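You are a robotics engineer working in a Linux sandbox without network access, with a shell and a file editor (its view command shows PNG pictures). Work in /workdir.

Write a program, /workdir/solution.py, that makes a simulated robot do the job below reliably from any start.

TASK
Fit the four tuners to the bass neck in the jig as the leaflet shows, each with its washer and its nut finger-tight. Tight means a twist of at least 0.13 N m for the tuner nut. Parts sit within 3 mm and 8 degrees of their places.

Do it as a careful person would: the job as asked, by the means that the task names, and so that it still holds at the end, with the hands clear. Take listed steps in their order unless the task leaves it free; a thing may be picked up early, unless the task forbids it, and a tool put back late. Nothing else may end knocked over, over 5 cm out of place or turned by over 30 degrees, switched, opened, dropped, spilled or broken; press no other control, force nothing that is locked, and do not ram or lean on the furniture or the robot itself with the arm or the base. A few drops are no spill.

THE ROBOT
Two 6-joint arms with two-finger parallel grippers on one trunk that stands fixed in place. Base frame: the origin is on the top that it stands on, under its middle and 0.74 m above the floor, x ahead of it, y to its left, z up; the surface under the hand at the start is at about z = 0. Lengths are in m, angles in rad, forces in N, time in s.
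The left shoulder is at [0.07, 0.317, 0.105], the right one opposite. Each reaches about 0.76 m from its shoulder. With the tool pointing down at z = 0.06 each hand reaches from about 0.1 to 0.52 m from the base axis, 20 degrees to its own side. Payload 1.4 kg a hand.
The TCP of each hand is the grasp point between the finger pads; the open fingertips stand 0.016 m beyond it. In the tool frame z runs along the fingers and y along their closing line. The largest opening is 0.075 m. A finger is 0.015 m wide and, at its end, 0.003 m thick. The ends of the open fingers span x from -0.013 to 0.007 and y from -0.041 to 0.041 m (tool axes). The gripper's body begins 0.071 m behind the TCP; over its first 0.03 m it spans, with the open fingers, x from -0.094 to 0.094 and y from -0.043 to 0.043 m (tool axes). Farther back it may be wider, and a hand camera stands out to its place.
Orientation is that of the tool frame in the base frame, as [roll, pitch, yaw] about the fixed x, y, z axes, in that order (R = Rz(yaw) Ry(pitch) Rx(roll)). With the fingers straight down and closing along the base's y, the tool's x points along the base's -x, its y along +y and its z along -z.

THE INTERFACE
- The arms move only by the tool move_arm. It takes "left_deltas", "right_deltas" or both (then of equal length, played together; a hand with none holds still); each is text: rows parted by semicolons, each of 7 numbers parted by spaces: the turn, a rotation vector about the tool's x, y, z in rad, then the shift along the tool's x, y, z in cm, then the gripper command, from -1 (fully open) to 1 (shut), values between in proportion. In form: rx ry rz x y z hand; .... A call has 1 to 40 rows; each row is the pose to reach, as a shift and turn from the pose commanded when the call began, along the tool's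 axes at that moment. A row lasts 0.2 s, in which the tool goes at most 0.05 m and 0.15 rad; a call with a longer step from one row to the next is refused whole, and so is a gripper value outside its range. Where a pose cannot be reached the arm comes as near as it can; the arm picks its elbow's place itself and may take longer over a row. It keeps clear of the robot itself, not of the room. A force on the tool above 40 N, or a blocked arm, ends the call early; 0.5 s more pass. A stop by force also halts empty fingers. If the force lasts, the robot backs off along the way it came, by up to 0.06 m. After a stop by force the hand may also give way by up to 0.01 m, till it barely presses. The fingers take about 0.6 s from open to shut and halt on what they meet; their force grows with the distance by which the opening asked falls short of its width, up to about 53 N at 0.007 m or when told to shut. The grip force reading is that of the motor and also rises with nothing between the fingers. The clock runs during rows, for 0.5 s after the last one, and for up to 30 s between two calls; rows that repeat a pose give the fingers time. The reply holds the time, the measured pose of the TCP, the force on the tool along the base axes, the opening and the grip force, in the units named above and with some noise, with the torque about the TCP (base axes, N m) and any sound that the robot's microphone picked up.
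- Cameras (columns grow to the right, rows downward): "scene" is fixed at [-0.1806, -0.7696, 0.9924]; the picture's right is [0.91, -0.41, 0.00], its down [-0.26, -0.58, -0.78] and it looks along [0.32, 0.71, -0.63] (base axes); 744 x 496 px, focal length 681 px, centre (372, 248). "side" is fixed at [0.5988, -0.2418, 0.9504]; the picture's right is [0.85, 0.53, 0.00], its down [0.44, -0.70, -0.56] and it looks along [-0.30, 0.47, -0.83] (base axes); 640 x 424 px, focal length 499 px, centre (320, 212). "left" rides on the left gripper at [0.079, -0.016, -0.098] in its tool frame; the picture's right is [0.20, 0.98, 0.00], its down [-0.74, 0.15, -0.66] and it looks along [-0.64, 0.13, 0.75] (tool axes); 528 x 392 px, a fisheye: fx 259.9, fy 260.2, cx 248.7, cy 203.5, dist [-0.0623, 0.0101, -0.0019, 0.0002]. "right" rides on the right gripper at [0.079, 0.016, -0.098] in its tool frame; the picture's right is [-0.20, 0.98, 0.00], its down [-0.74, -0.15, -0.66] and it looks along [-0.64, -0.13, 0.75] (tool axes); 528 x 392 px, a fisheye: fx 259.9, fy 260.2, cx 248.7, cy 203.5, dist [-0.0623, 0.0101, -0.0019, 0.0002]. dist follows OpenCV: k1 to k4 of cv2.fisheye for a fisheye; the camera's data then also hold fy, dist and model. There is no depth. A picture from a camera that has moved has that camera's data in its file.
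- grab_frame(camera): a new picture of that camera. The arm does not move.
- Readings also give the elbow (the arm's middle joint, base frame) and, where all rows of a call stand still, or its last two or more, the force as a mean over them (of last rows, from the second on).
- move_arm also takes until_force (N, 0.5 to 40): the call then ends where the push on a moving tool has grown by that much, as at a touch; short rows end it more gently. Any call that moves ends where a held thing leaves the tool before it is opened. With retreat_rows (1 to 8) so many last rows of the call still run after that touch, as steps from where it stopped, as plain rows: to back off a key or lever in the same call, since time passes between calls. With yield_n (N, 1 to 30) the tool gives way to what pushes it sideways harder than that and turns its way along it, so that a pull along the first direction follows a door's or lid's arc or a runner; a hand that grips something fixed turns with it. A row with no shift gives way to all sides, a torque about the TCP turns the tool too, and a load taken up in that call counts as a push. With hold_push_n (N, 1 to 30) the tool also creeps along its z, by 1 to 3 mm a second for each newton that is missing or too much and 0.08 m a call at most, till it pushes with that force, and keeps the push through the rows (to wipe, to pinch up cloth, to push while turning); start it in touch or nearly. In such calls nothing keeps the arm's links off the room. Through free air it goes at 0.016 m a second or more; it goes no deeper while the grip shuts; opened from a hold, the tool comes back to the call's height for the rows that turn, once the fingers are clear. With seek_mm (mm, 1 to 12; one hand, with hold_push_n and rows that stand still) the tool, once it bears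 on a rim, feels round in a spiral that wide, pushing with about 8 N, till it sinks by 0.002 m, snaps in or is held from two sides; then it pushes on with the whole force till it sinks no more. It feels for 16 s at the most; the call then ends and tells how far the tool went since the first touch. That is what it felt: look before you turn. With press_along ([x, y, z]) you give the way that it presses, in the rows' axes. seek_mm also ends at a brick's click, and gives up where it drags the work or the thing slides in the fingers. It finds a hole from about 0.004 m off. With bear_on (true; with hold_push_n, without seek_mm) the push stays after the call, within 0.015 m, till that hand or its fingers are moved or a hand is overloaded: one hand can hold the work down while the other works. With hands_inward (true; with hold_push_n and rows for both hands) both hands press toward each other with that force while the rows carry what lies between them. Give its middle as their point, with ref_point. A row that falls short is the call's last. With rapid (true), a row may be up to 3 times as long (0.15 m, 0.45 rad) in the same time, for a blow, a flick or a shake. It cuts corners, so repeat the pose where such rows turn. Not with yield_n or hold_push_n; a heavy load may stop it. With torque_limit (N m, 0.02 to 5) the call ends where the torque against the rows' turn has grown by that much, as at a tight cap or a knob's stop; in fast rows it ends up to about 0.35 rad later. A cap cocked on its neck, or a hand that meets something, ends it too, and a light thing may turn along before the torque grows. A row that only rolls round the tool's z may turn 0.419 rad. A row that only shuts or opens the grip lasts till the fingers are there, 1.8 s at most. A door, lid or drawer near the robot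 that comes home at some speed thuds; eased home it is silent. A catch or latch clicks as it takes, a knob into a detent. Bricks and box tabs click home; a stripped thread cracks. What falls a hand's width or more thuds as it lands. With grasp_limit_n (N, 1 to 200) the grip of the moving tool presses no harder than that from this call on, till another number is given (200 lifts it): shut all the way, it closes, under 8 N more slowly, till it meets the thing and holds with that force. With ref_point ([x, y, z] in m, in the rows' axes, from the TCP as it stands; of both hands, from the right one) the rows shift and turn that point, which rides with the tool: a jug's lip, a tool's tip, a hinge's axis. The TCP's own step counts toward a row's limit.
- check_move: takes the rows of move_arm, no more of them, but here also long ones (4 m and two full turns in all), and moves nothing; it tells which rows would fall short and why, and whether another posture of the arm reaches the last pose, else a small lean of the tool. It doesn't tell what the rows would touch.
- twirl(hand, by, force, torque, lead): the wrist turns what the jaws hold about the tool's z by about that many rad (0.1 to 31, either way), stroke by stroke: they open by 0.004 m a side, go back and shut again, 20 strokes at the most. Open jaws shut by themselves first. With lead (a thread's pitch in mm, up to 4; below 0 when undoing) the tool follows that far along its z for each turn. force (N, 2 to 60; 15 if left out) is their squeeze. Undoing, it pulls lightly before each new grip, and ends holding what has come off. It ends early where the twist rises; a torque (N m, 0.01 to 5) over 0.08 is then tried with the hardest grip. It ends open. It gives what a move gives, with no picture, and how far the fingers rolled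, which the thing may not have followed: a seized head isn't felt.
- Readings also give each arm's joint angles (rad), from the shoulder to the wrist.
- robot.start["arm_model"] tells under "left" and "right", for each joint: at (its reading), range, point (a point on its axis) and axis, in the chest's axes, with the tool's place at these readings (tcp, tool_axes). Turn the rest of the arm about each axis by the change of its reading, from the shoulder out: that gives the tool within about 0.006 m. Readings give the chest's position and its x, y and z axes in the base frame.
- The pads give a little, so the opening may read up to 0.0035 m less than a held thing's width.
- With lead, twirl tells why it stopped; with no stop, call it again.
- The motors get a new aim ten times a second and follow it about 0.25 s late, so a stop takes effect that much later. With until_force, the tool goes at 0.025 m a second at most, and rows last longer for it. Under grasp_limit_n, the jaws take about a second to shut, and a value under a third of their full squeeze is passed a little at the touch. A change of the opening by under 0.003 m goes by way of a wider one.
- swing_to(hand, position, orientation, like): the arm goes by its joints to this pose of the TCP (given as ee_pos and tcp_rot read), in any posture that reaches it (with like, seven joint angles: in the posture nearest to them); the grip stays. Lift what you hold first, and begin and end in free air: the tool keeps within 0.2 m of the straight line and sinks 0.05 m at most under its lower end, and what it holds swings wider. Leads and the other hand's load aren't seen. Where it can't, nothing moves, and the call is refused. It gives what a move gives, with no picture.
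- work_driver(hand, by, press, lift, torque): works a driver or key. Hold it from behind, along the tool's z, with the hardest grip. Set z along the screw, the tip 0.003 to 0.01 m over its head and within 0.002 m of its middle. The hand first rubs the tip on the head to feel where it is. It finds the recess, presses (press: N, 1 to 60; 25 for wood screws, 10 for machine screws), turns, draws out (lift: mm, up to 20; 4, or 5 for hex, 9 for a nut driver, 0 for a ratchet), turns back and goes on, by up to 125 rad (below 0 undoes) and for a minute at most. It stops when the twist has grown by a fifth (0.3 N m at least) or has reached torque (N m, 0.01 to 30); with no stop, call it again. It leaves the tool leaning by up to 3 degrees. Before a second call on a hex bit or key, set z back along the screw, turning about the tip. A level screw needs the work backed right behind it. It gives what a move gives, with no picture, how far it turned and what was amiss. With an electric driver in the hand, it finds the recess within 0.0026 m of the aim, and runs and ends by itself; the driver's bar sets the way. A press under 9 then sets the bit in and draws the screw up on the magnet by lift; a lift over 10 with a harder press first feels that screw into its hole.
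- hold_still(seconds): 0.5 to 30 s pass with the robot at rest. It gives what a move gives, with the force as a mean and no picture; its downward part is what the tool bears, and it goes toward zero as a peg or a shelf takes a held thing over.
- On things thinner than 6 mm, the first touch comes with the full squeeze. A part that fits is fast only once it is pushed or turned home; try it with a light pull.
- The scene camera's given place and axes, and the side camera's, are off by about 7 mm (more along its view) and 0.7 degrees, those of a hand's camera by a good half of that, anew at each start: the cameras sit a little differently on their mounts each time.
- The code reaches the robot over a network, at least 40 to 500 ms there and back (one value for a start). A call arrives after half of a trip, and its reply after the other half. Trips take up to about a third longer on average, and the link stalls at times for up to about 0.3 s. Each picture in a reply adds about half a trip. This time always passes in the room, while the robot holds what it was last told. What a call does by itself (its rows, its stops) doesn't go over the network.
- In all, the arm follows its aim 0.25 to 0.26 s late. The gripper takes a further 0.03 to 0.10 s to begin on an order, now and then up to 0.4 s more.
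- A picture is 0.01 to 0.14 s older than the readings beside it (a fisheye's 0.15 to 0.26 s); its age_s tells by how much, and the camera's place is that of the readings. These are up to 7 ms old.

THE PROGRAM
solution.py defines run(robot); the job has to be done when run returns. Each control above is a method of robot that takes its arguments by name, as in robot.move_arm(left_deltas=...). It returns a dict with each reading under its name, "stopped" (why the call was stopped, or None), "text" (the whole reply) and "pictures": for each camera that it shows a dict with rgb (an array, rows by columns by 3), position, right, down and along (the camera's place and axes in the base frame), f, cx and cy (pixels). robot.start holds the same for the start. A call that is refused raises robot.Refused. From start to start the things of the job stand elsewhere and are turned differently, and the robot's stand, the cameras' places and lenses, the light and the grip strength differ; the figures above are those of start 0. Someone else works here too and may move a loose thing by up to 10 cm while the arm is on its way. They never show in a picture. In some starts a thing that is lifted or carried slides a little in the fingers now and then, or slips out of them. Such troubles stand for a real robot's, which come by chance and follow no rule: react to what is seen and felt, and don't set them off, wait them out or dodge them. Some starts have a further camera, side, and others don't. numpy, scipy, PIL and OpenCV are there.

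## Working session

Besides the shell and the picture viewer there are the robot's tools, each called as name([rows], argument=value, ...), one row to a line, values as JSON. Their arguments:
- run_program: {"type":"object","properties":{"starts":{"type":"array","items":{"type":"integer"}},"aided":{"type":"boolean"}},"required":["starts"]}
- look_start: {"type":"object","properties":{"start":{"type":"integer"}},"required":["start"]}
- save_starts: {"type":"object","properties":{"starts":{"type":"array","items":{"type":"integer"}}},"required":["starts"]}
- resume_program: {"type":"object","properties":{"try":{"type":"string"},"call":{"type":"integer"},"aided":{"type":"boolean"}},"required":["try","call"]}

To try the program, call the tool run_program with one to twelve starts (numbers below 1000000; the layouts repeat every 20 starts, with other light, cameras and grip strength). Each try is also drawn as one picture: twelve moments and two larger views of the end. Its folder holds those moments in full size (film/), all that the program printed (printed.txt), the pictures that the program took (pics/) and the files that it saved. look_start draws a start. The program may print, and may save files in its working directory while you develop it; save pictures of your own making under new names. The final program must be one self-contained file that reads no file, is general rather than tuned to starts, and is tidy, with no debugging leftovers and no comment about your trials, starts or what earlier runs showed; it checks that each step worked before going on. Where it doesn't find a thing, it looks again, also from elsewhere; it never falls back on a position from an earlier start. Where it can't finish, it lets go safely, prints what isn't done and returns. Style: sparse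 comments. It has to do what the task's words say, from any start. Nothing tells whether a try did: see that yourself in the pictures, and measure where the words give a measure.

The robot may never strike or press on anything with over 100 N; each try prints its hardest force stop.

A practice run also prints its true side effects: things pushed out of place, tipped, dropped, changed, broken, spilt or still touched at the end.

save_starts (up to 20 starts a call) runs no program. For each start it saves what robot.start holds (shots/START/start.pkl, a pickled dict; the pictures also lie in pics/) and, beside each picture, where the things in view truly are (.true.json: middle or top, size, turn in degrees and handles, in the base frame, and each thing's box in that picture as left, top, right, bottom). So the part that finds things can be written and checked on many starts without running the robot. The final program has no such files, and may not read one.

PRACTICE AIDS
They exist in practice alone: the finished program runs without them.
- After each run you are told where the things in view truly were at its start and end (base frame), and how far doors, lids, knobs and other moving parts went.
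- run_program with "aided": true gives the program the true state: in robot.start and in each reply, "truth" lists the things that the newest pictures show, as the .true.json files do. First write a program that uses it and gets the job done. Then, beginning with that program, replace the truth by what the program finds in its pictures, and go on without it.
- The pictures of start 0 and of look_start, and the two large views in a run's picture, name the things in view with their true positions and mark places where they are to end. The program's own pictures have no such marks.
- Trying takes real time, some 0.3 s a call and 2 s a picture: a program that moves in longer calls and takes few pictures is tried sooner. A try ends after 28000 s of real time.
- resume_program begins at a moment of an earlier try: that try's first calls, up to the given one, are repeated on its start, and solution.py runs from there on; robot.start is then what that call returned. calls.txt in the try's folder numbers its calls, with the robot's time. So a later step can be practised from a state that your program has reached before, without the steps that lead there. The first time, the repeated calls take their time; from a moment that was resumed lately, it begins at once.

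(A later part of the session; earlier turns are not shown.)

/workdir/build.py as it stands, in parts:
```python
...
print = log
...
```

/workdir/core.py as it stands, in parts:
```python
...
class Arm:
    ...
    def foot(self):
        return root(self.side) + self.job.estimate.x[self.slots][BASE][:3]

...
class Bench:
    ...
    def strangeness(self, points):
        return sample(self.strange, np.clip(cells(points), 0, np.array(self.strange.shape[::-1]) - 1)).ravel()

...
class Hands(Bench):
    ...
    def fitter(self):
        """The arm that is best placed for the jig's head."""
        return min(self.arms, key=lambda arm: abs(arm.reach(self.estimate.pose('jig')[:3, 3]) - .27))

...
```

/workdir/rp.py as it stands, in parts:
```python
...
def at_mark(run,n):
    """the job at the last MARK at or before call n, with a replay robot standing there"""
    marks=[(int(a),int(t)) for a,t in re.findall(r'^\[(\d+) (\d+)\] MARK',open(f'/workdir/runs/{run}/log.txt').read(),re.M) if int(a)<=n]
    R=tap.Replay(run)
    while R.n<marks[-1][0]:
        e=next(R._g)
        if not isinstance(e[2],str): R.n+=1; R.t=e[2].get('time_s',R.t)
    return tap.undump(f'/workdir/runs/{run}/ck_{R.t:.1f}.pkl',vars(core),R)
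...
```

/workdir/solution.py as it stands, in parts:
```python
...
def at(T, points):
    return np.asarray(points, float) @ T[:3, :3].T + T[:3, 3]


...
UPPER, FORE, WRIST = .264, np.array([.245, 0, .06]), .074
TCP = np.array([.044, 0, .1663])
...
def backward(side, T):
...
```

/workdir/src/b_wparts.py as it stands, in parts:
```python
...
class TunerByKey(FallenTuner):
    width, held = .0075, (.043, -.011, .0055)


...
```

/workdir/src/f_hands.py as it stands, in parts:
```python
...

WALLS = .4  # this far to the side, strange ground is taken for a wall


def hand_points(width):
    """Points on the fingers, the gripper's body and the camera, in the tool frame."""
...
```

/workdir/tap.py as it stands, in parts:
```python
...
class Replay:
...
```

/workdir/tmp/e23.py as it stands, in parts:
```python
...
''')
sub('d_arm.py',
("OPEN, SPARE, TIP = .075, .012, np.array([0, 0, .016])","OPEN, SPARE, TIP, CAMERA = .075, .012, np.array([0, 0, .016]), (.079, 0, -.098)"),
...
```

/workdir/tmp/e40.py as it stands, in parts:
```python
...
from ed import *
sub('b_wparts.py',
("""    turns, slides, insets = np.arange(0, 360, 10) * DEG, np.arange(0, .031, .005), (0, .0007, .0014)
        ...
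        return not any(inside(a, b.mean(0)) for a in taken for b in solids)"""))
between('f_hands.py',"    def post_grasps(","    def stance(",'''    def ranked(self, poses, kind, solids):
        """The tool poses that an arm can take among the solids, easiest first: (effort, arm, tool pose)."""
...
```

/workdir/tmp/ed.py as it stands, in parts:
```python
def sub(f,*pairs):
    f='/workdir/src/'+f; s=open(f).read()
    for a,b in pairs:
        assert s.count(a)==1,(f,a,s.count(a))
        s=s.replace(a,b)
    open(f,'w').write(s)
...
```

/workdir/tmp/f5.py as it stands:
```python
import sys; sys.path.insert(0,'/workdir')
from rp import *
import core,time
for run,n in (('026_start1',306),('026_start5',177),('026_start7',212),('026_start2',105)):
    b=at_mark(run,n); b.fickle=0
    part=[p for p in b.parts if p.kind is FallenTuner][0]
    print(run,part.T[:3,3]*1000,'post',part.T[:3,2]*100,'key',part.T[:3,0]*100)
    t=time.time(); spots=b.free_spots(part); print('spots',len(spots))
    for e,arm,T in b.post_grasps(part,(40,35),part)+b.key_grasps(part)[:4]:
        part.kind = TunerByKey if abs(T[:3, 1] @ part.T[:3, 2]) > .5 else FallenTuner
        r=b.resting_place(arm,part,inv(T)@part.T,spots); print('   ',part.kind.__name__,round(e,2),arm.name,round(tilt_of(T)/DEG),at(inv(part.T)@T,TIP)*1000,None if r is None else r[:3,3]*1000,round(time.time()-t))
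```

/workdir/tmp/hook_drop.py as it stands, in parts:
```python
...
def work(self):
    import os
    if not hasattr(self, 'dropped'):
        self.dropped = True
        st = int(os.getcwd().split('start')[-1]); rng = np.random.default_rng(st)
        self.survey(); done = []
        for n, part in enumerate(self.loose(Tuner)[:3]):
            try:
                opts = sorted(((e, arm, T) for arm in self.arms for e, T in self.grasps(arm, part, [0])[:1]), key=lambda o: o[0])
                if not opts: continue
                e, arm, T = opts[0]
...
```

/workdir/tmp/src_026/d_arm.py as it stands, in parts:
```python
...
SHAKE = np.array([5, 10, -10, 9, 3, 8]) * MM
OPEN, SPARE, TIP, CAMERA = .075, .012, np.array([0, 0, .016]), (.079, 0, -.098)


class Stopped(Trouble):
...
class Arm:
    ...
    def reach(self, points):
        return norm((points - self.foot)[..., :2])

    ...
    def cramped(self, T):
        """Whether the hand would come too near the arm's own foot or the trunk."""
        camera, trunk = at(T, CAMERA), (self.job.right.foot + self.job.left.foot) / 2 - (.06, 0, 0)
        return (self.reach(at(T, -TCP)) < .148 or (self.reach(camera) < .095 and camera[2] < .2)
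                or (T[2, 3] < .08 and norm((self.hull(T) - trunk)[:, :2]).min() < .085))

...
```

resume_program(try="026_start7", call=212)

```text
start 7: the program ran to its end; ended at 813 s after 140 calls; force stops 0; side effects: none; picture: runs/027_start7/film.png
truly, at the start (base frame, m): bass neck middle [0.466, -0.03, 0.016], turned -89.0 degrees; bass tuner middle [0.407, 0.374, 0.027], turned 24.0 degrees; tuner washer middle [0.338, 0.075, 0.016], turned 90.0 degrees; bass tuner middle [0.352, 0.239, 0.027], turned -99.0 degrees; tuner washer middle [0.338, 0.035, 0.016], turned 90.0 degrees; bass tuner middle [0.355, 0.171, 0.027], turned -76.0 degrees; tuner washer middle [0.338, -0.005, 0.016], turned 90.0 degrees; bass tuner middle [0.311, 0.351, 0.027], turned 159.0 degrees; tuner washer middle [0.338, -0.045, 0.016], turned 90.0 degrees; tuner nut middle [0.25, 0.149, 0.014], turned -68.0 degrees; tuner nut middle [0.237, 0.192, 0.014], turned 78.0 degrees; tuner nut middle [0.371, -0.11, 0.004], turned 42.0 degrees; tuner nut middle [0.29, -0.048, 0.004], turned 113.0 degrees; scrap tray middle [0.392, -0.395, 0.016], turned -90.0 degrees; blown tube middle [0.247, -0.405, 0.052], turned -90.0 degrees; tube rest middle [0.247, -0.405, 0.01], turned -90.0 degrees
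truly, at the end (base frame, m): bass neck middle [0.466, -0.03, 0.016], turned -89.0 degrees; bass tuner middle [0.301, -0.138, 0.039], turned -90.0 degrees; tuner washer middle [0.338, 0.075, 0.016], turned 90.0 degrees; bass tuner middle [0.301, -0.196, 0.039], turned -90.0 degrees; tuner washer middle [0.338, 0.035, 0.016], turned 90.0 degrees; bass tuner middle [0.169, 0.137, 0.016], turned 153.0 degrees; tuner washer middle [0.338, -0.005, 0.016], turned 90.0 degrees; bass tuner middle [0.213, -0.148, 0.039], turned 90.0 degrees; tuner washer middle [0.338, -0.045, 0.016], turned 90.0 degrees; tuner nut middle [0.25, 0.149, 0.014], turned -68.0 degrees; tuner nut middle [0.237, 0.192, 0.014], turned 78.0 degrees; tuner nut middle [0.371, -0.11, 0.004], turned 42.0 degrees; tuner nut middle [0.29, -0.048, 0.004], turned 113.0 degrees; blown tube middle [0.247, -0.405, 0.052], turned -90.0 degrees; scrap tray middle [0.392, -0.395, 0.016], turned -90.0 degrees; tube rest middle [0.247, -0.405, 0.01], turned -90.0 degrees
```

resume_program(try="026_start5", call=177)

```text
start 5: the program ran to its end; ended at 662 s after 87 calls; force stops 0; side effects: none; picture: runs/028_start5/film.png
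truly, at the start (base frame, m): bass neck middle [0.478, 0.0, 0.016], turned -90.0 degrees; bass tuner middle [0.398, 0.365, 0.027], turned -123.0 degrees; tuner washer middle [0.334, 0.079, 0.016], turned 94.0 degrees; bass tuner middle [0.361, 0.244, 0.027], turned 90.0 degrees; tuner washer middle [0.337, 0.039, 0.016], turned 94.0 degrees; bass tuner middle [0.282, 0.32, 0.027], turned -136.0 degrees; tuner washer middle [0.34, -0.001, 0.016], turned 94.0 degrees; bass tuner middle [0.368, 0.142, 0.027], turned -89.0 degrees; tuner washer middle [0.343, -0.04, 0.016], turned 94.0 degrees; tuner nut middle [0.366, -0.113, 0.004], turned -74.0 degrees; tuner nut middle [0.295, 0.044, 0.004], turned 52.0 degrees; tuner nut middle [0.391, 0.048, 0.012], turned 161.0 degrees; tuner nut middle [0.309, 0.197, 0.004], turned 85.0 degrees; scrap tray middle [0.392, -0.395, 0.016], turned -90.0 degrees; blown tube middle [0.247, -0.405, 0.052], turned -90.0 degrees; tube rest middle [0.247, -0.405, 0.01], turned -90.0 degrees
truly, at the end (base frame, m): bass neck middle [0.478, 0.0, 0.016], turned -90.0 degrees; bass tuner middle [0.212, -0.206, 0.039], turned 90.0 degrees; tuner washer middle [0.334, 0.079, 0.016], turned 94.0 degrees; bass tuner middle [0.301, -0.196, 0.039], turned -90.0 degrees; tuner washer middle [0.337, 0.039, 0.016], turned 94.0 degrees; bass tuner middle [0.213, -0.148, 0.039], turned 90.0 degrees; tuner washer middle [0.34, -0.001, 0.016], turned 94.0 degrees; bass tuner middle [0.301, -0.138, 0.039], turned -90.0 degrees; tuner washer middle [0.343, -0.04, 0.016], turned 94.0 degrees; tuner nut middle [0.366, -0.113, 0.004], turned -74.0 degrees; tuner nut middle [0.176, 0.046, 0.004], turned 109.0 degrees; tuner nut middle [0.391, 0.048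, 0.012], turned 161.0 degrees; tuner nut middle [0.176, 0.104, 0.004], turned 28.0 degrees; peg board middle [0.358, 0.021, 0.01], turned -86.0 degrees; blown tube middle [0.247, -0.405, 0.052], turned -90.0 degrees; tube rest middle [0.247, -0.405, 0.01], turned -90.0 degrees
```

resume_program(try="026_start1", call=306)

```text
start 1: the program ran to its end; ended at 1031 s after 161 calls; force stops 0; side effects: none; picture: runs/029_start1/film.png
truly, at the start (base frame, m): bass neck middle [0.483, 0.046, 0.016], turned -90.0 degrees; bass tuner middle [0.38, 0.342, 0.027], turned 8.0 degrees; tuner washer middle [0.335, 0.106, 0.016], turned 86.0 degrees; bass tuner middle [0.357, 0.253, 0.027], turned -95.0 degrees; tuner washer middle [0.333, 0.067, 0.016], turned 86.0 degrees; bass tuner middle [0.385, 0.169, 0.027], turned -89.0 degrees; tuner washer middle [0.33, 0.027, 0.016], turned 86.0 degrees; bass tuner middle [0.265, 0.308, 0.027], turned 105.0 degrees; tuner washer middle [0.328, -0.013, 0.016], turned 86.0 degrees; tuner nut middle [0.363, -0.133, 0.004], turned 28.0 degrees; tuner nut middle [0.282, 0.094, 0.01], turned -1.0 degrees; tuner nut middle [0.276, 0.144, 0.014], turned 148.0 degrees; tuner nut middle [0.179, 0.039, 0.004], turned -105.0 degrees; scrap tray middle [0.392, -0.395, 0.016], turned -90.0 degrees; blown tube middle [0.247, -0.405, 0.052], turned -90.0 degrees; tube rest middle [0.247, -0.405, 0.01], turned -90.0 degrees
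truly, at the end (base frame, m): bass neck middle [0.483, 0.046, 0.016], turned -90.0 degrees; bass tuner middle [0.301, -0.138, 0.039], turned -90.0 degrees; tuner washer middle [0.335, 0.106, 0.016], turned 86.0 degrees; bass tuner middle [0.213, -0.206, 0.039], turned 89.0 degrees; tuner washer middle [0.333, 0.067, 0.016], turned 86.0 degrees; bass tuner middle [0.213, -0.148, 0.039], turned 90.0 degrees; tuner washer middle [0.33, 0.027, 0.016], turned 86.0 degrees; bass tuner middle [0.301, -0.196, 0.039], turned -90.0 degrees; tuner washer middle [0.328, -0.013, 0.016], turned 86.0 degrees; tuner nut middle [0.39, -0.1, 0.004], turned 18.0 degrees; tuner nut middle [0.177, 0.111, 0.004], turned 77.0 degrees; tuner nut middle [0.132, 0.075, 0.004], turned 60.0 degrees; tuner nut middle [0.179, 0.039, 0.004], turned -105.0 degrees; peg board middle [0.35, 0.045, 0.01], turned -94.0 degrees; blown tube middle [0.247, -0.405, 0.052], turned -90.0 degrees; tube rest middle [0.247, -0.405, 0.01], turned -90.0 degrees
```

```bash
cd /workdir; for r in 027_start7 028_start5 029_start1; do echo == $r; grep -v "look\|settle\|carry" runs/$r/log.txt | cut -c1-150 | head -62; done
```

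```text
== 027_start7
[0 526] shift TunerByKey left 1.13 [352.3 174.1  14.2] 10
[2 530]  confirm tuner 0.9 [ 0.  -1.5  0.   0.   0.   0. ]
[3 533]  down [0.2 1.8 0.7] [-0.5 -0.5  1. ]
[4 535]  grip tuner 4.4 [-0.1  1.3 -0.3] [-0.9  0.5  0.8]
[6 536]  hold 0.97 [ 0.1 -1.8  0.3 -0.  -0.2 -1.4] 4.4
[6 536]  to [186.7 125.9  14.2]
[8 540]  hold 0.95 [ 0.3 -1.4  0.2 -0.   0.  -0. ] 4.4
[9 543]  put [-0.1  1.3  0.5] [1.  0.  0.4]
[12 548] MARK tidy
[12 548] seek [164.  139.8   9.6]
[19 569] MARK seek
[19 569] parts W[330 -35  16] W[332   5  16] W[335  45  16] W[338  85  16] N[ 358 -102    3] N[255 165  13] N[245 209  13] N[281 -35   4] F[163 141  1
[19 569] shift FallenTuner left 3.1 [186.3 127.6  14.2] 35
[20 572] [] [ 1.   0.1 -0.4]
[20 572] Trouble: the left arm stopped: stopped in row 12 (left hand): the arm was blocked (forearm on something outside); the commanded pose is now t
[21 574] MARK recover
[21 574] shift FallenTuner left 3.24 [186.3 127.6  14.2] 35
[23 577] [] [-0.8  0.4 -1.8]
[23 577] Trouble: the left arm stopped: stopped in row 5 (left hand): the arm was blocked (upper arm on something outside); the commanded pose is now 
[24 578] MARK recover
[24 578] shift FallenTuner left 3.36 [186.3 127.6  14.2] 35
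[26 581] [] [ 0.1 -0.4 -1.5]
[26 581] Trouble: the left arm stopped: stopped in row 6 (left hand): the arm was blocked (upper arm on something outside); the commanded pose is now 
[28 584] MARK recover
[28 584] shift FallenTuner left 3.69 [186.3 127.6  14.2] 35
[28 584] Trouble: a tuner cannot be got at.
[29 586] MARK recover
[29 586] seek [386.4 170.8  57.1]
[37 608] MARK seek
[37 608] parts W[330 -35  16] W[332   5  16] W[335  45  16] W[338  85  16] N[ 358 -102    3] N[255 165  13] N[245 209  13] N[281 -35   4] F[171 132  1
[37 608] shift FallenTuner right 2.28 [185.4 154.8  14.2] 40
[41 618]  confirm tuner -0.39 [-3.  -7.   0.  -0.   0.  -7.2]
[41 618]  shaded -0.39 [-3.5 -7.   0.  -0.   0.  -4.3]
[42 618]  confirm tuner -0.37 [ -2.  -7.   0.   0.   0. -10.]
[42 618]  shaded -0.36 [ -1.5  -7.    0.    0.    0.  -10. ]
[42 618] Trouble: a tuner is no longer where it was.
[44 622] MARK recover
[44 622] seek [171.  132.5   9.6]
[52 647] MARK seek
[52 647] parts W[330 -35  16] W[332   5  16] W[335  45  16] W[338  85  16] N[ 358 -102    3] N[255 165  13] N[245 209  13] N[281 -35   4] F[163 141  1
[52 647] shift FallenTuner left 4.26 [186.3 127.6  14.2] 35
[53 650] [] [ 2.   0.8 -0.9]
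[53 650] Trouble: the left arm stopped: stopped in row 9 (left hand): the arm was blocked (forearm on something outside); the commanded pose is now th
[54 651] MARK recover
[54 651] shift FallenTuner left 3.24 [186.3 127.6  14.2] 35
[56 654] [] [ 0.1  0.2 -0.1]
[56 654] Trouble: the left arm stopped: stopped in row 8 (left hand): the arm was blocked (upper arm on something outside); the commanded pose is now 
[57 656] MARK recover
[57 656] shift FallenTuner left 3.8 [186.3 127.6  14.2] 35
[59 659] [] [ 0.6  0.8 -1.8]
[59 659] Trouble: the left arm stopped: stopped in row 9 (left hand): the arm was blocked (upper arm on something outside); the commanded pose is now 
[61 662] MARK recover
[61 662] shift FallenTuner left 3.66 [186.3 127.6  14.2] 35
[61 662] Trouble: a tuner cannot be got at.
[62 664] MARK recover
[71 678] neck [ 448.2 -217.6] 0.89
[71 678] board [352.4  23.9] 0.9
[91 720] MARK seek
[91 720] parts W[330 -35  16] W[332   5  16] W[335  45  16] W[338  85  16] N[ 358 -102    3] N[255 165  13] N[245 209  13] N[281 -35   4] F[163 141  1
[91 720] shift FallenTuner left 3.54 [186.3 128.1  14.2] 40
[92 724] [] [-0.7  0.1 -1. ]
[92 724] Trouble: the left arm stopped: stopped in row 14 (left hand): the arm was blocked (forearm on something outside); the commanded pose is now t
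== 028_start5
[0 455] shift TunerByKey left 0.83 [206.9  68.5  14.2] 10
[2 461]  confirm tuner 0.53 [ 0.   3.   0.   0.   0.  -2.9]
[3 464]  down [-0.2 -0.   0.6] [-0.2  0.8  1.9]
[4 465]  grip tuner 4.6 [ 0.  -0.1 -0.4] [ 0.3 -0.5  0.5]
[6 467]  hold 0.16 [ 0.   5.6 -1.  -0.   0.6  3.5] 4.6
[6 467]  to [163.5  55.5  14.2]
[8 471]  hold 0.38 [-1.4  2.  -0.3  0.   0.6  3.5] 4.6
[9 474]  put [ 1.7 -2.2  0.6] [0.1 1.1 0.5]
[12 478] MARK tidy
[12 478] seek [185.3  70.7   9.6]
[19 499] MARK seek
[19 499] parts W[341 -29  16] W[337  11  16] W[332  50  16] W[328  90  16] N[386  60  12] N[298 207   4] N[ 367 -101    3] N[290  54   3] F[187  77  1
[19 499] shift FallenTuner left 2.37 [164.2  62.6  14.2] 35
[21 504]  confirm tuner 0.81 [-0.5 -1.   0.   0.   0.   0. ]
[22 507]  down [0.4 0.9 1.8] [ 0.3 -0.1  5. ]
[23 508]  grip tuner 12.5 [-0.1  1.8  1.8] [-0.1  0.6  4.7]
[25 510]  hold 0.67 [ 1.1 -0.3  0.8  2.  -0.  -3. ] 12.5
[25 510]  to [130.9  42.6   4.3]
[27 517]  hold 0.62 [-3.2 -0.6  3.1 -1.5  0.  -1.5] 12.5
[28 519]  put [ 1.2 -0.9  0.4] [ 1.1 -0.8  1.5]
[31 524] MARK tidy
[31 524] seek [127.8  33.9  29.7]
[38 539] MARK seek
[38 539] parts W[341 -29  16] W[337  11  16] W[332  50  16] W[328  90  16] N[386  60  12] N[298 207   4] N[ 367 -101    3] N[290  54   3] T[134  45  2
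[38 539] fetch tuner right 0.69 [134.4  45.   -0. ] 0
[41 549]  confirm tuner 0.76 [-0.1 -0.1  0.   0.   0.  -0.6]
[42 553]  down [-0.4  1.7  2.2] [0.3 0.9 0.9]
[43 554]  grip tuner 12.5 [0.2 1.4 1.8] [0.1 0.8 2.4]
[45 556]  hold 0.96 [-0.5 -0.3 -0.5 -2.5 -1.5 -1.6] 12.5
[47 563]  hold 0.73 [0.5 0.  0.4 1.7 0.1 2.3] 12.5
[52 578]  home 0 -1 [-0.5  1.5 -0.4  0.3  0.2 -0. ] [ 0.6 -0.8  0.5]
[55 582] MARK seat_tuner
[55 582] shift Nut right 0.1 [289.8  53.6  -0. ] 0
[57 591]  confirm nut 0.9 [ 0.1  0.2  0.   0.  -0.   1.6]
[58 594]  down [ 2.2 -0.4  2. ] [0.8 1.  0.4]
[61 602]  grip nut 17.9 [ 0.2 -0.2  0.2] [-0.9 -1.6 -0.3]
[63 604]  hold 0.78 [ 0.6 -0.4  0.1  1.  -0.5  0.9] 17.9
[63 604]  to [170.  50.   0.]
[65 611]  put [2.2 1.4 2.7] [0.4 1.1 0. ]
[69 619] MARK tidy
[69 619] shift Nut left 0.32 [298.5 206.9   0. ] 0
[72 631]  confirm nut 0.87 [ 0.1 -0.3  0.   0.  -0.   0.2]
[73 634]  down [-0.7 -0.2  0.5] [0.3 0.2 0.9]
[74 635]  grip nut 18.1 [-1.5 -0.  -0.5] [-1.2  0.8  1.1]
[76 637]  hold 0.56 [-0.6  0.  -0.1  0.  -0.4  0.6] 18.1
[76 637]  to [170. 110.   0.]
[78 644]  put [-0.4 -0.5 -0.8] [ 0.8 -0.3  1.5]
[81 648] MARK tidy
[86 658]  tuner 1 0.69 [-0.1 -1.   0.   0.  -0.   1.1]
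[86 658]  tuner 3 0.96 [-0.9 -0.   0.  -0.  -0.   0.2]
[86 658]  tuner 2 0.92 [-0.4 -0.2 -0.   0.   0.  -0.1]
[86 658]  tuner 0 0.95 [-0.5  0.1 -0.   0.   0.   0.2]
[87 662] MARK check_tuners
[87 662] STOPPED EARLY
[87 662] END
== 029_start1
[0 678] shift TunerByKey left 2.16 [180.5  24.2  14. ] 31
[2 682]  confirm tuner 0.83 [ 0. -2.  0.  0.  0.  0.]
[3 684]  down [0.9 0.4 0.2] [-0.4  1.   0.7]
[4 685]  grip tuner 4.3 [1.4 0.6 0.3] [-0.2  0.   1. ]
[6 687]  hold 0.64 [ 2.3 -2.6  1.8 -4.2  1.5  7.4] 4.3
[6 687]  to [168.3 -27.7  14. ]
[8 692]  hold 0.6 [ 1.4 -2.9  1.4 -1.   0.4  1.9] 4.3
[9 694]  put [ 2.2 -0.3  2.3] [-0.1  0.3  0. ]
[13 701] MARK tidy
[13 701] seek [174.1  -1.7   9.5]
[21 724] MARK seek
[21 724] parts W[332  -4  16] W[340  35  16] W[348  74  16] W[356 113  16] N[303 159  14] N[ 350 -128    3] N[192  68   3] N[311 107   4] F[176  -4   
[21 724] shift FallenTuner left 3.27 [170.5 -29.6  14. ] 40
[24 735]  confirm tuner 0.69 [ 1.5  1.5  0.   0.  -0.   1.4]
[25 738]  down [-0.3 -0.1  0.3] [0.  0.3 1.8]
[26 739]  grip tuner 12.8 [0.3 0.1 0.2] [0.3 0.1 0.7]
[28 741]  hold 0.11 [ 3.4 -6.  -2.8 -2.8 -0.  -3.3] 12.8
[28 741]  to [132.  -30.    3.1]
[30 747]  hold 0.19 [ 4.7  0.4  4.5 -1.   0.   1. ] 12.7
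[31 749]  put [0.6 0.7 4.4] [-0.2  0.1  0.9]
[35 757] MARK tidy
[35 757] seek [125.2 -30.   29.2]
[44 778] MARK seek
[44 778] parts W[332  -4  16] W[340  35  16] W[348  74  16] W[356 113  16] N[303 159  14] N[ 350 -128    3] N[192  68   3] N[311 107   4] T[134 -30  2
[44 778] shift Tuner right 0.26 [133.9 -29.5  -0. ] 5
[46 787]  confirm tuner 0.84 [ 0.1  0.3 -0.  -0.   0.  -0.3]
[47 789]  down [-0.3 -0.8  1. ] [-0.4  0.5  1.3]
[48 790]  grip tuner 12.8 [-0.1 -0.8  0.8] [-0.   1.   2.4]
[50 792]  hold 0.96 [-0.6  0.2 -0.  -0.4  0.3 -0.7] 12.8
[50 792]  to [110. -60.   0.]
[52 795]  hold 0.96 [-0.1 -0.1 -0.  -0.2 -0.3  0.1] 12.8
[53 797]  put [1.  0.8 1.5] [ 0.5 -1.1  0.8]
[55 800] shift Tuner right 0.01 [110.3 -59.1   0. ] 0
[57 807]  confirm tuner 0.84 [ 0.9 -0.8 -0.   0.   0.  -1.2]
[58 810]  down [ 0.  -0.7  0.7] [-0.6  0.   0.8]
[59 810]  grip tuner 12.5 [ 0.3 -1.   0.2] [-0.6 -0.8  2.5]
[61 812]  hold 0.96 [-0.9  0.1 -0.2 -0.   0.4 -0.3] 12.5
[61 812]  to [150.  20.   0.]
[63 815]  hold 0.96 [-0.1  0.  -0.  -0.1  0.2  0. ] 12.5
[64 818]  put [-0.2  1.7  2.6] [0.7 1.5 0.6]
[67 824] fetch tuner right 1.6 [151.  21.   0.] 10
[69 827]  confirm tuner 0.96 [-0.3  0.   0.  -0.   0.  -0.3]
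[70 830]  down [ 2.2 -0.8  1.9] [ 1.3 -0.4  0.8]
[72 835]  grip tuner 12.6 [ 2.  -0.7  2.3] [0.3 0.3 0.1]
[74 836]  hold 0.88 [ 0.7  0.8 -0.2  2.7  0.7  1. ] 12.6
[76 843]  hold 0.89 [ 0.6  0.2  0.2 -0.5 -0.6 -1. ] 12.5
[83 863]  home 1 -1 [-0.6 -0.9  0.8 -0.2  0.1  0.2] [1.1 0.7 1.2]
[86 867] MARK seat_tuner
[86 867] shift Nut right 0.02 [ 350.1 -128.1   -0. ] 0
[88 876]  confirm nut 0.94 [ 0.2 -0.   0.   0.  -0.  -0.2]
[89 878]  down [ 0.3 -0.9  2.1] [0.4 0.  1.6]
[91 883]  grip nut 18.0 [ 1.5 -0.1  0.7] [0.1 0.3 0. ]
[93 885]  hold 0.77 [ 1.3 -0.4  0.3  0.2  1.1  0.3] 18.0
[93 885]  to [ 380. -100.    0.]
[95 889]  put [ 1.7 -1.2  2.1] [ 0.5 -0.5  1.2]
[99 896] MARK tidy
[99 896] shift Nut right 0.7 [311.3 107.2   0. ] 0
[101 904]  confirm nut 0.95 [-0.2  0.8  0.  -0.   0.  -2.3]
[102 906]  down [ 0.4 -1.1 -0.5] [2.9 2.9 1.9]
[103 907]  grip nut 20.8 [ 0.7 -1.1 -0.4] [1.8 2.6 0.7]
[105 909]  hold 0.58 [ 0.1  0.1  0.1  0.3  1.2 -0.4] 20.8
[105 909]  to [200. 140.   0.]
```

View /workdir/runs/027_start7/film.png

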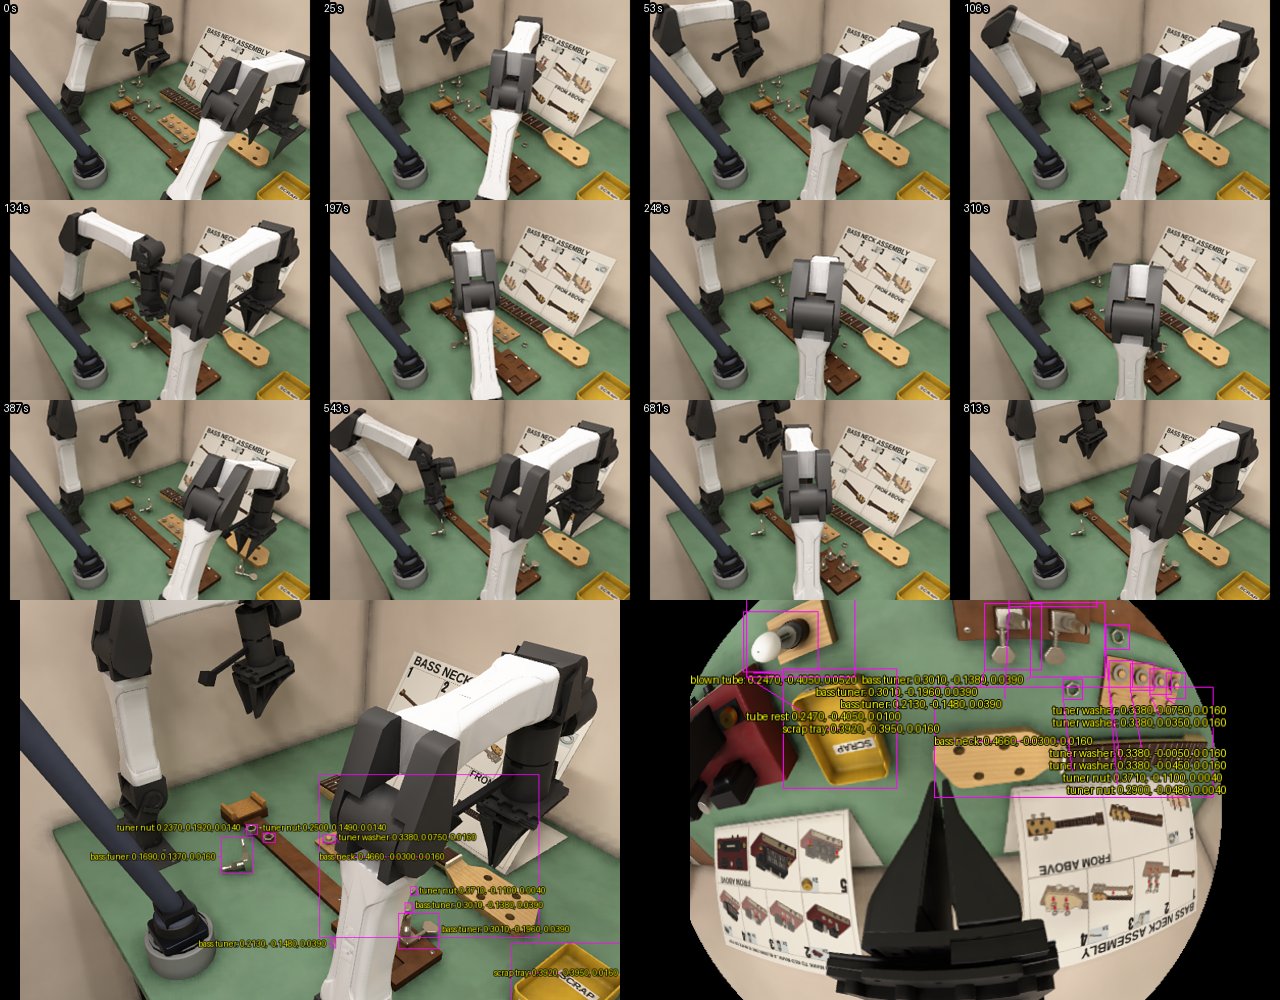

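```bash
cd /workdir; export OMP_NUM_THREADS=1 OPENBLAS_NUM_THREADS=1; cat > tmp/h3.py <<'E'
import sys; sys.path.insert(0,'/workdir')
from rp import *
R=tap.Replay('027_start7'); n=0
for e in R._g:
    if isinstance(e[2],str): print('refused',e[2]); continue
    if 'time_s' not in e[2]: n+=1; continue
    n+=1; r=e[2]
    if r.get('stopped'): print(n,r['stopped'][:90],np.round(r['left_ee_pos'],3),np.round(r['left_elbow'],3),np.round(r['left_joint angles'],2),np.round(r['right_ee_pos'],3),np.round(r['right_elbow'],3))
E
python tmp/h3.py; sed -n 104,164p src/a_geo.py
```

```text
20 stopped in row 12 (left hand): the arm was blocked (forearm on something outside); the com [0.2 0.1 0.1] [0.  0.4 0.3] [ 1.2 -0.5  0.   2.2  1.   2.   0.8] [ 0.3 -0.3  0.2] [ 0.1 -0.3  0.4]
23 stopped in row 5 (left hand): the arm was blocked (upper arm on something outside); the co [0.2 0.1 0.1] [0.  0.4 0.3] [ 1.3 -0.5  0.   2.3  1.   2.   0.8] [ 0.3 -0.3  0.2] [ 0.1 -0.3  0.4]
26 stopped in row 6 (left hand): the arm was blocked (upper arm on something outside); the co [0.2 0.1 0.1] [0.  0.4 0.3] [ 1.3 -0.5  0.   2.4  0.9  2.   0.8] [ 0.3 -0.3  0.2] [ 0.1 -0.3  0.4]
53 stopped in row 9 (left hand): the arm was blocked (forearm on something outside); the comm [0.2 0.1 0.1] [0.  0.4 0.3] [ 1.2 -0.5  0.   2.2  1.   2.   0.8] [ 0.3 -0.3  0.2] [ 0.1 -0.3  0.4]
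56 stopped in row 8 (left hand): the arm was blocked (upper arm on something outside); the co [0.2 0.1 0.1] [0.  0.4 0.3] [ 1.3 -0.5  0.   2.3  1.   2.   0.8] [ 0.3 -0.3  0.2] [ 0.1 -0.3  0.4]
59 stopped in row 9 (left hand): the arm was blocked (upper arm on something outside); the co [0.2 0.1 0.1] [0.  0.4 0.3] [ 1.3 -0.5  0.   2.4  0.9  2.   0.8] [ 0.3 -0.3  0.2] [ 0.1 -0.3  0.4]
92 stopped in row 14 (left hand): the arm was blocked (forearm on something outside); the com [0.2 0.1 0.1] [0.  0.4 0.3] [ 1.2 -0.5  0.   2.2  1.1  2.   0.7] [ 0.3 -0.3  0.2] [ 0.1 -0.3  0.4]
95 stopped in row 3 (left hand): the arm was blocked (forearm on something outside); the comm [0.2 0.1 0.1] [0.  0.4 0.3] [ 1.2 -0.5  0.   2.2  1.1  2.   0.7] [ 0.3 -0.3  0.2] [ 0.1 -0.3  0.4]
98 stopped in row 5 (left hand): the arm was blocked (forearm on something outside); the comm [0.2 0.1 0.1] [0.  0.4 0.3] [ 1.2 -0.5  0.   2.2  1.   2.   0.8] [ 0.3 -0.3  0.2] [ 0.1 -0.3  0.4]
130 stopped in row 10 (left hand): the arm was blocked; the commanded pose is now the measured [0.2 0.1 0.1] [0.  0.4 0.3] [ 1.2 -0.5  0.   2.2  1.1  2.   0.7] [ 0.3 -0.3  0.2] [ 0.1 -0.3  0.4]
133 stopped in row 3 (left hand): the arm was blocked; the commanded pose is now the measured  [0.2 0.1 0.1] [0.  0.4 0.3] [ 1.2 -0.5  0.   2.2  1.1  2.   0.7] [ 0.3 -0.3  0.2] [ 0.1 -0.3  0.4]
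136 stopped in row 7 (left hand): the arm was blocked (forearm on something outside); the comm [0.2 0.1 0.1] [0.  0.4 0.3] [ 1.2 -0.5  0.   2.2  1.1  2.   0.8] [ 0.3 -0.3  0.2] [ 0.1 -0.3  0.4]
# ---------------------------------------------------------------- arm model

UPPER, FORE, WRIST = .264, np.array([.245, 0, .06]), .074
TCP = np.array([.044, 0, .1663])
LOW = np.array([-2.583, -1.536, .45, -1.536, .035, -2.059])
HIGH = np.array([3.019, 2.059, 3.054, 1.536, 3.107, 2.059])


def root(side):
    return np.array([.06, -.3 * side, .105])


def forward(side, q, stretch=(0, 0)):
    a, b = q[1], q[1] + q[2] - np.pi / 2
    T = flat(*root(side), side * q[0]) @ flat(.02, 0)
    T = T @ frame((UPPER + stretch[0]) * np.array([np.sin(a), 0, np.cos(a)]), (0, b, 0))
    T = T @ frame(FORE + [stretch[1], 0, 0], (0, q[3] - np.pi / 2, 0))
    T = T @ frame((0, 0, -WRIST), (side * (np.pi / 2 - q[4]), 0, 0))
    return T @ flat(0, 0, 0, -side * q[5]) @ FLIP @ frame(TCP)


def backward(side, T):
    w = at(T, -TCP) - root(side)
    yaw = np.arctan2(w[1], w[0])
    M = flat(0, 0, 0, -yaw) @ T @ FLIP
    pitch, lean, roll = np.arctan2(M[0, 2], M[2, 2]), -np.arcsin(M[1, 2]), np.arctan2(M[1, 0], M[1, 1])
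    r, z = norm(w[:2]) - .02 + WRIST * np.sin(pitch), w[2] + WRIST * np.cos(pitch)
    fore = norm(FORE)
    bend = np.arccos(np.clip((r * r + z * z - UPPER ** 2 - fore ** 2) / (2 * UPPER * fore), -1, 1))
    q1 = np.arctan2(r, z) - np.arctan2(fore * np.sin(bend), UPPER + fore * np.cos(bend))
    q2 = bend + np.arctan2(FORE[2], FORE[0])
    return np.array([side * yaw, q1, q2, pitch + np.pi - q1 - q2, np.pi / 2 - side * lean, -side * roll])


def room(q):
    """How far the joints are from their nearest stop."""
    return min((q - LOW).min(), (HIGH - q).min())


# What the readings leave out: camera mount, arm base, joint zeros, sag, backlash, link lengths, drift.
BASE, ZERO, SAG, LASH, STRETCH, DRIFT = map(slice, (6, 12, 18, 21, 22, 24), (12, 18, 21, 22, 24, 30))
SPREAD = np.r_[2.7, 2.7, 5.5, 5, 5, 5, 4, 4, 3, 14, 14, 10, 5, 8, 5, 50, 50, 60, 10, 12, 12, .6, 2.5, 2.5,
               1, .8, .8, .8, .8, .8] * MM


def true_tool(side, q, strain, error):
    a, b = q[1], q[1] + q[2] - np.pi / 2
    c = b + q[3] - np.pi / 2
    elbow, fore = UPPER * np.sin(a), FORE[0] * np.cos(b) + FORE[2] * np.sin(b)
    wrist = -WRIST * np.sin(c)
    hand = -TCP[2] * np.sin(c) - TCP[0] * np.cos(c) * np.cos(q[5])
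    lash = np.array([3.4 * MM + error[LASH][0], 0, 0, 0, .8 * MM, .8 * MM])
    q = q + error[ZERO] + error[DRIFT] - lash * np.tanh(strain / .004) - .04 * strain
    q[1:4] += (.03 + error[SAG]) * [elbow + (fore + wrist) * 2 / 3, fore + wrist, wrist + hand]
    foot = frame(root(side))
    return nudged(foot, error[BASE]) @ inv(foot) @ forward(side, q, error[STRETCH])


def camera_mount(side):
    turn = (-.5152, -.6324, 1.6896) if side > 0 else (-.5998, -.4875, 1.3036)
    return frame((.0786, .0163 * side, -.0978), turn)
```

```bash
cd /workdir; export OMP_NUM_THREADS=1 OPENBLAS_NUM_THREADS=1; cat > tmp/h4.py <<'E'
import sys; sys.path.insert(0,'/workdir')
from rp import *
import glob
np.set_printoptions(precision=3)
for d in sorted(glob.glob('runs/02[56789]_*')):
    run=d[5:]; o={'left':[],'right':[]}; bl=[]
    try: R=tap.Replay(run)
    except Exception: continue
    for e in R._g:
        if isinstance(e[2],str) or 'time_s' not in e[2]: continue
        r=e[2]
        for s in o:
            q=np.array(r[s+'_joint angles']); v=-(.02+.264*np.sin(q[1]))*np.sin(q[0]); o[s].append(v)
            if r.get('stopped') and 'blocked' in r['stopped'] and s in r['stopped']: bl.append(round(v,3))
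    print(run,'left',np.sort(o['left'])[-4:],'right',np.sort(o['right'])[-2:],bl,flush=True)
E
python tmp/h4.py; grep -l "was blocked" runs/0[12]*/log.txt runs/0[12]*/printed.txt 2>/dev/null
```

```text
025_start60 left [0.12  0.121 0.122 0.123] right [0.001 0.001] []
025_start61 left [0.004 0.004 0.004 0.004] right [0.002 0.002] []
025_start62 left [0.035 0.035 0.04  0.043] right [0.047 0.048] []
025_start63 left [0.02  0.022 0.022 0.022] right [0.052 0.052] []
025_start65 left [0.019 0.02  0.02  0.02 ] right [0.018 0.018] []
025_start66 left [0.018 0.018 0.019 0.019] right [0.045 0.045] []
025_start68 left [0.053 0.053 0.054 0.054] right [0.036 0.036] []
025_start69 left [0.022 0.023 0.023 0.023] right [0.044 0.044] []
025_start71 left [0.014 0.016 0.016 0.016] right [0.041 0.041] []
025_start72 left [0.066 0.066 0.07  0.073] right [0.045 0.045] []
025_start78 left [0.027 0.028 0.028 0.028] right [0.041 0.041] []
025_start84 left [0.087 0.087 0.089 0.092] right [0.083 0.083] []
026_start1 left [0.021 0.052 0.052 0.076] right [0.015 0.018] []
026_start2 left [0.04  0.04  0.044 0.048] right [0.01 0.01] []
026_start3 left [0.02  0.022 0.022 0.022] right [0.011 0.011] []
026_start5 left [0.019 0.02  0.02  0.02 ] right [0.009 0.009] []
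026_start7 left [0.021 0.021 0.022 0.025] right [0.012 0.013] []
026_start8 left [0.053 0.053 0.054 0.054] right [0.013 0.019] []
027_start7 left [0.103 0.103 0.103 0.103] right [0.011 0.013] [0.102, 0.103, 0.103, 0.101, 0.103, 0.103, 0.098, 0.1, 0.102, 0.098, 0.1, 0.101]
028_start5 left [0.061 0.071 0.077 0.077] right [0.012 0.012] []
029_start1 left [0.006 0.006 0.006 0.015] right [0.03  0.032] []
runs/017_start20/log.txt
runs/021_start50/log.txt
runs/027_start7/log.txt
```

```bash
cd /workdir; export OMP_NUM_THREADS=1 OPENBLAS_NUM_THREADS=1; grep -h "was blocked" runs/017_start20/log.txt runs/021_start50/log.txt | cut -c1-160; cat > tmp/h5.py <<'E'
import sys; sys.path.insert(0,'/workdir')
from rp import *
import glob
np.set_printoptions(precision=3)
for d in sorted(glob.glob('runs/02[56]_*')):
    run=d[5:]
    try: b=at_mark(run,70)
    except Exception as e: print(run,e); continue
    ys=np.arange(.3,.72,.002); o=[]
    for x in (.06,.12,.16,.2,.25,.3,.4):
        s=b.strangeness(np.c_[0*ys+x,ys,0*ys]); o.append(ys[s<0].max() if (s<0).any() else 0)
    ys=-np.arange(.2,.42,.002); s=b.strangeness(np.c_[0*ys+.16,ys,0*ys])
    print(run,b.left.foot[:2],np.array(o),b.right.foot[:2],ys[s<0].min(),b.fitter.name,flush=True)
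E
python tmp/h5.py
```

```text
[72 166] stopped in row 15 (left hand): the arm was blocked; the commanded pose is now the measured one stopped in row 15 (left hand): the arm was blocked; the 
[72 166] Trouble: the left arm stopped: stopped in row 15 (left hand): the arm was blocked; the commanded pose is now the measured one.
[75 173] stopped in row 3 (left hand): the arm was blocked (forearm on something outside); the commanded pose is now the measured one stopped in row 3 (left han
[75 173] Trouble: the left arm stopped: stopped in row 3 (left hand): the arm was blocked (forearm on something outside); the commanded pose is now the measured
[78 180] stopped in row 3 (left hand): the arm was blocked; the commanded pose is now the measured one stopped in row 3 (left hand): the arm was blocked; the co
[78 180] Trouble: the left arm stopped: stopped in row 3 (left hand): the arm was blocked; the commanded pose is now the measured one.
[156 332] stopped in row 6 (left hand): the arm was blocked; the commanded pose is now the measured one stopped in row 6 (left hand): the arm was blocked; the c
[156 332] Trouble: the left arm stopped: stopped in row 6 (left hand): the arm was blocked; the commanded pose is now the measured one.
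[159 338] stopped in row 4 (left hand): the arm was blocked; the commanded pose is now the measured one stopped in row 4 (left hand): the arm was blocked; the c
[159 338] Trouble: the left arm stopped: stopped in row 4 (left hand): the arm was blocked; the commanded pose is now the measured one.
[162 344] stopped in row 4 (left hand): the arm was blocked; the commanded pose is now the measured one stopped in row 4 (left hand): the arm was blocked; the c
[162 344] Trouble: the left arm stopped: stopped in row 4 (left hand): the arm was blocked; the commanded pose is now the measured one.
025_start60 [0.062 0.293] [0.644 0.644 0.644 0.648 0.648 0.652 0.652] [ 0.087 -0.304] -0.36800000000000016 leftTraceback (most recent call last):
  File "/workdir/tmp/h5.py", line 11, in <module>
    s=b.strangeness(np.c_[0*ys+x,ys,0*ys]); o.append(ys[s<0].max() if (s<0).any() else 0)
  File "/workdir/core.py", line 1053, in strangeness
    return sample(self.strange, np.clip(cells(points), 0, np.array(self.strange.shape[::-1]) - 1)).ravel()
                  ^^^^^^^^^^^^
AttributeError: 'Job' object has no attribute 'strange'. Did you mean: 'stance'?
```

```bash
cd /workdir; export OMP_NUM_THREADS=1 OPENBLAS_NUM_THREADS=1; sed -i 's/^    ys=np.arange(.3,.72,.002); o=\[\]/    if b.ground is False: continue\n    ys=np.arange(.3,.72,.002); o=[]/; s/02\[56\]_/02[156]_/' tmp/h5.py; python tmp/h5.py;  sed -i "s/02\[56789\]_\*/0[12][179]_start[25][0]/" tmp/h4.py; python tmp/h4.py
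```

```text
021_start40 [0.049 0.286] [0.636 0.64  0.644 0.644 0.648 0.652 0.66 ] [ 0.093 -0.311] -0.36400000000000016 left
021_start41 [0.123 0.343] [0.    0.488 0.484 0.476 0.47  0.464 0.452] [ 0.041 -0.249] -0.4160000000000002 right
021_start42 [0.088 0.326] [0.    0.468 0.464 0.46  0.456 0.452 0.44 ] [ 0.035 -0.266] -0.4160000000000002 right
021_start43 [0.054 0.317] [0.46  0.46  0.46  0.46  0.46  0.464 0.464] [ 0.065 -0.283] -0.4160000000000002 right
021_start44 [0.064 0.298] [0.496 0.496 0.492 0.492 0.492 0.488 0.484] [ 0.039 -0.296] -0.4160000000000002 right
021_start45 [0.074 0.309] [0.452 0.452 0.452 0.452 0.452 0.452 0.456] [ 0.069 -0.292] -0.4160000000000002 right
021_start46 [0.056 0.308] [0.448 0.448 0.448 0.448 0.448 0.448 0.452] [ 0.061 -0.297] -0.4160000000000002 right
021_start47 [0.078 0.338] [0.484 0.48  0.476 0.472 0.472 0.468 0.46 ] [ 0.052 -0.258] -0.4160000000000002 right
021_start48 [0.048 0.309] [0.5   0.504 0.504 0.508 0.508 0.512 0.516] [ 0.079 -0.294] -0.4160000000000002 right
021_start50 [0.078 0.291] [0.484 0.484 0.48  0.48  0.48  0.48  0.476] [ 0.036 -0.309] -0.33600000000000013 right
021_start52 [0.04  0.305] [0.452 0.452 0.456 0.456 0.46  0.46  0.464] [ 0.068 -0.295] -0.4160000000000002 right
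021_start59 [0.029 0.293] [0.436 0.44  0.444 0.448 0.452 0.452 0.46 ] [ 0.065 -0.312] -0.4160000000000002 right
025_start60 [0.062 0.293] [0.644 0.644 0.644 0.648 0.648 0.652 0.652] [ 0.087 -0.304] -0.36800000000000016 left
025_start62 [0.092 0.331] [0.432 0.472 0.468 0.464 0.46  0.456 0.444] [ 0.04  -0.263] -0.4160000000000002 right
025_start63 [0.046 0.313] [0.456 0.46  0.46  0.464 0.464 0.468 0.472] [ 0.077 -0.286] -0.4160000000000002 right
025_start65 [0.058 0.303] [0.444 0.448 0.448 0.452 0.452 0.456 0.46 ] [ 0.073 -0.299] -0.4160000000000002 right
025_start66 [0.057 0.308] [0.448 0.448 0.448 0.448 0.448 0.448 0.448] [ 0.06  -0.297] -0.4160000000000002 right
025_start68 [0.033 0.302] [0.496 0.5   0.504 0.504 0.508 0.512 0.52 ] [ 0.086 -0.301] -0.4160000000000002 right
025_start69 [0.063 0.289] [0.428 0.428 0.432 0.432 0.436 0.44  0.44 ] [ 0.069 -0.315] -0.4160000000000002 right
025_start71 [0.058 0.288] [0.436 0.436 0.436 0.436 0.436 0.436 0.436] [ 0.048 -0.308] -0.4160000000000002 right
025_start72 [0.04 0.3 ] [0.444 0.448 0.448 0.452 0.452 0.456 0.46 ] [ 0.067 -0.299] -0.4160000000000002 right
025_start78 [0.045 0.295] [0.44  0.44  0.444 0.444 0.448 0.448 0.452] [ 0.057 -0.306] -0.4160000000000002 right
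025_start84 [0.068 0.307] [0.504 0.504 0.5   0.5   0.496 0.496 0.492] [ 0.043 -0.288] -0.4160000000000002 right
026_start1 [0.125 0.343] [0.    0.488 0.48  0.476 0.468 0.464 0.452] [ 0.042 -0.249] -0.4160000000000002 right
026_start2 [0.088 0.325] [0.428 0.468 0.464 0.46  0.456 0.452 0.444] [ 0.037 -0.267] -0.4160000000000002 right
026_start3 [0.059 0.321] [0.464 0.464 0.464 0.464 0.464 0.464 0.464] [ 0.069 -0.279] -0.4160000000000002 right
026_start5 [0.062 0.304] [0.448 0.448 0.448 0.452 0.452 0.456 0.46 ] [ 0.077 -0.299] -0.4160000000000002 right
026_start7 [0.075 0.33 ] [0.468 0.472 0.468 0.464 0.46  0.456 0.452] [ 0.048 -0.265] -0.4160000000000002 right
026_start8 [0.034 0.302] [0.496 0.5   0.504 0.504 0.508 0.512 0.52 ] [ 0.086 -0.301] -0.4160000000000002 right
017_start20 left [0.116 0.117 0.117 0.117] right [0.001 0.001] [0.073, 0.075, 0.08]
021_start50 left [0.032 0.035 0.036 0.036] right [0.018 0.028] [0.016, 0.01, 0.006]
```

```bash
cd /workdir; export OMP_NUM_THREADS=1 OPENBLAS_NUM_THREADS=1; cat > tmp/e42.py <<'E'
import sys; sys.path.insert(0,'/workdir/tmp')
from ed import *
sub('b_wparts.py',("width, held = .0075,","width, held = .0055,"))
sub('d_arm.py',
('''        """Whether the hand would come too near the arm's own foot or the trunk."""
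        camera, trunk = at(T, CAMERA), (self.job.right.foot + self.job.left.foot) / 2 - (.06, 0, 0)
        return (self.reach(at(T, -TCP)) < .148 or (self.reach(camera) < .095 and camera[2] < .2)
''','''        """Whether the hand would come too near the arm's own foot or the trunk, or the elbow too near the wall."""
        camera, trunk = at(T, CAMERA), (self.job.right.foot + self.job.left.foot) / 2 - (.06, 0, 0)
        q = backward(self.side, T)
        beside = self.foot + (.12, .06 + (.02 + UPPER * np.sin(q[1])) * np.sin(self.side * q[0]), 0)
        return (self.reach(at(T, -TCP)) < .148 or (self.reach(camera) < .095 and camera[2] < .2)
                or (q[1] < 0 and beside[1] > WALLS and self.job.strangeness(beside[None])[0] > 0)
'''),
("""OPEN, SPARE, TIP, CAMERA = .075, .012, np.array([0, 0, .016]), (.079, 0, -.098)
""","""OPEN, SPARE, TIP, CAMERA = .075, .012, np.array([0, 0, .016]), (.079, 0, -.098)
WALLS = .4  # this far to the side, strange ground is taken for a wall
"""))
sub('f_hands.py',("""WALLS = .4  # this far to the side, strange ground is taken for a wall


""",""))
E
python tmp/e42.py; python build.py; python tmp/f5.py | cut -c1-120; python build.py dev; cat tmp/hook_drop.py >> solution.py; sed -i "s/^    if not hasattr(self, 'dropped'):/    if False:/" solution.py
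```

```text
026_start1 [180.5  24.2  14. ] post [-12.9  97.7 -16.8] key [-2.2 16.7 98.6]
spots 326
    TunerByKey 2.16 left 31 [ 48.  -11.    5.5] [168.3 -27.7  14. ] 2
    TunerByKey 2.16 left 31 [ 40.  -11.    5.5] [168.3 -27.7  14. ] 3
    TunerByKey 2.62 left 31 [ 40.  -11.    5.5] [181.  -27.8  14. ] 5
    TunerByKey 2.62 left 31 [ 48.  -11.    5.5] [181.  -27.8  14. ] 7
026_start5 [206.9  68.5  14.2] post [ 93.8  30.2 -16.8] key [ 30.7 -95.2   0. ]
spots 328
    TunerByKey 0.83 left 10 [43.  -5.   5.5] [163.8  45.2  14.2] 0
    TunerByKey 0.83 left 10 [ 43.  -13.    5.5] [163.8  45.2  14.2] 1
    TunerByKey 0.89 right 10 [43.  -5.   5.5] [162.7  53.   14.2] 1
    TunerByKey 1.03 right 10 [ 43.  -13.    5.5] [162.7  53.   14.2] 1
026_start7 [352.3 174.1  14.2] post [-84.1  51.4 -16.8] key [52.1 85.3  0. ]
spots 315
    TunerByKey 1.13 left 10 [ 43.  -13.    5.5] [163.1 116.2  14.2] 1
    TunerByKey 1.13 left 10 [43.  -5.   5.5] [163.1 116.2  14.2] 2
    TunerByKey 1.31 left 10 [43.  -5.   5.5] [187.7 128.4  14.2] 2
    TunerByKey 1.31 left 10 [ 43.  -13.    5.5] [187.7 128.4  14.2] 3
026_start2 [277.2 -30.5  14.2] post [ 91.1 -37.7 -16.8] key [-38.3 -92.4   0. ]
spots 359
    TunerByKey 0.54 right 10 [43.  -5.   5.5] [162.5 -32.4  14.2] 0
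    TunerByKey 0.54 right 10 [ 43.  -13.    5.5] [162.5 -32.4  14.2] 1
    TunerByKey 0.97 right 18 [43.  -6.6  5.5] [162.5 -32.4  14.2] 1
    TunerByKey 0.97 right 18 [ 43.  -14.6   5.5] [162.5 -32.4  14.2] 1
```

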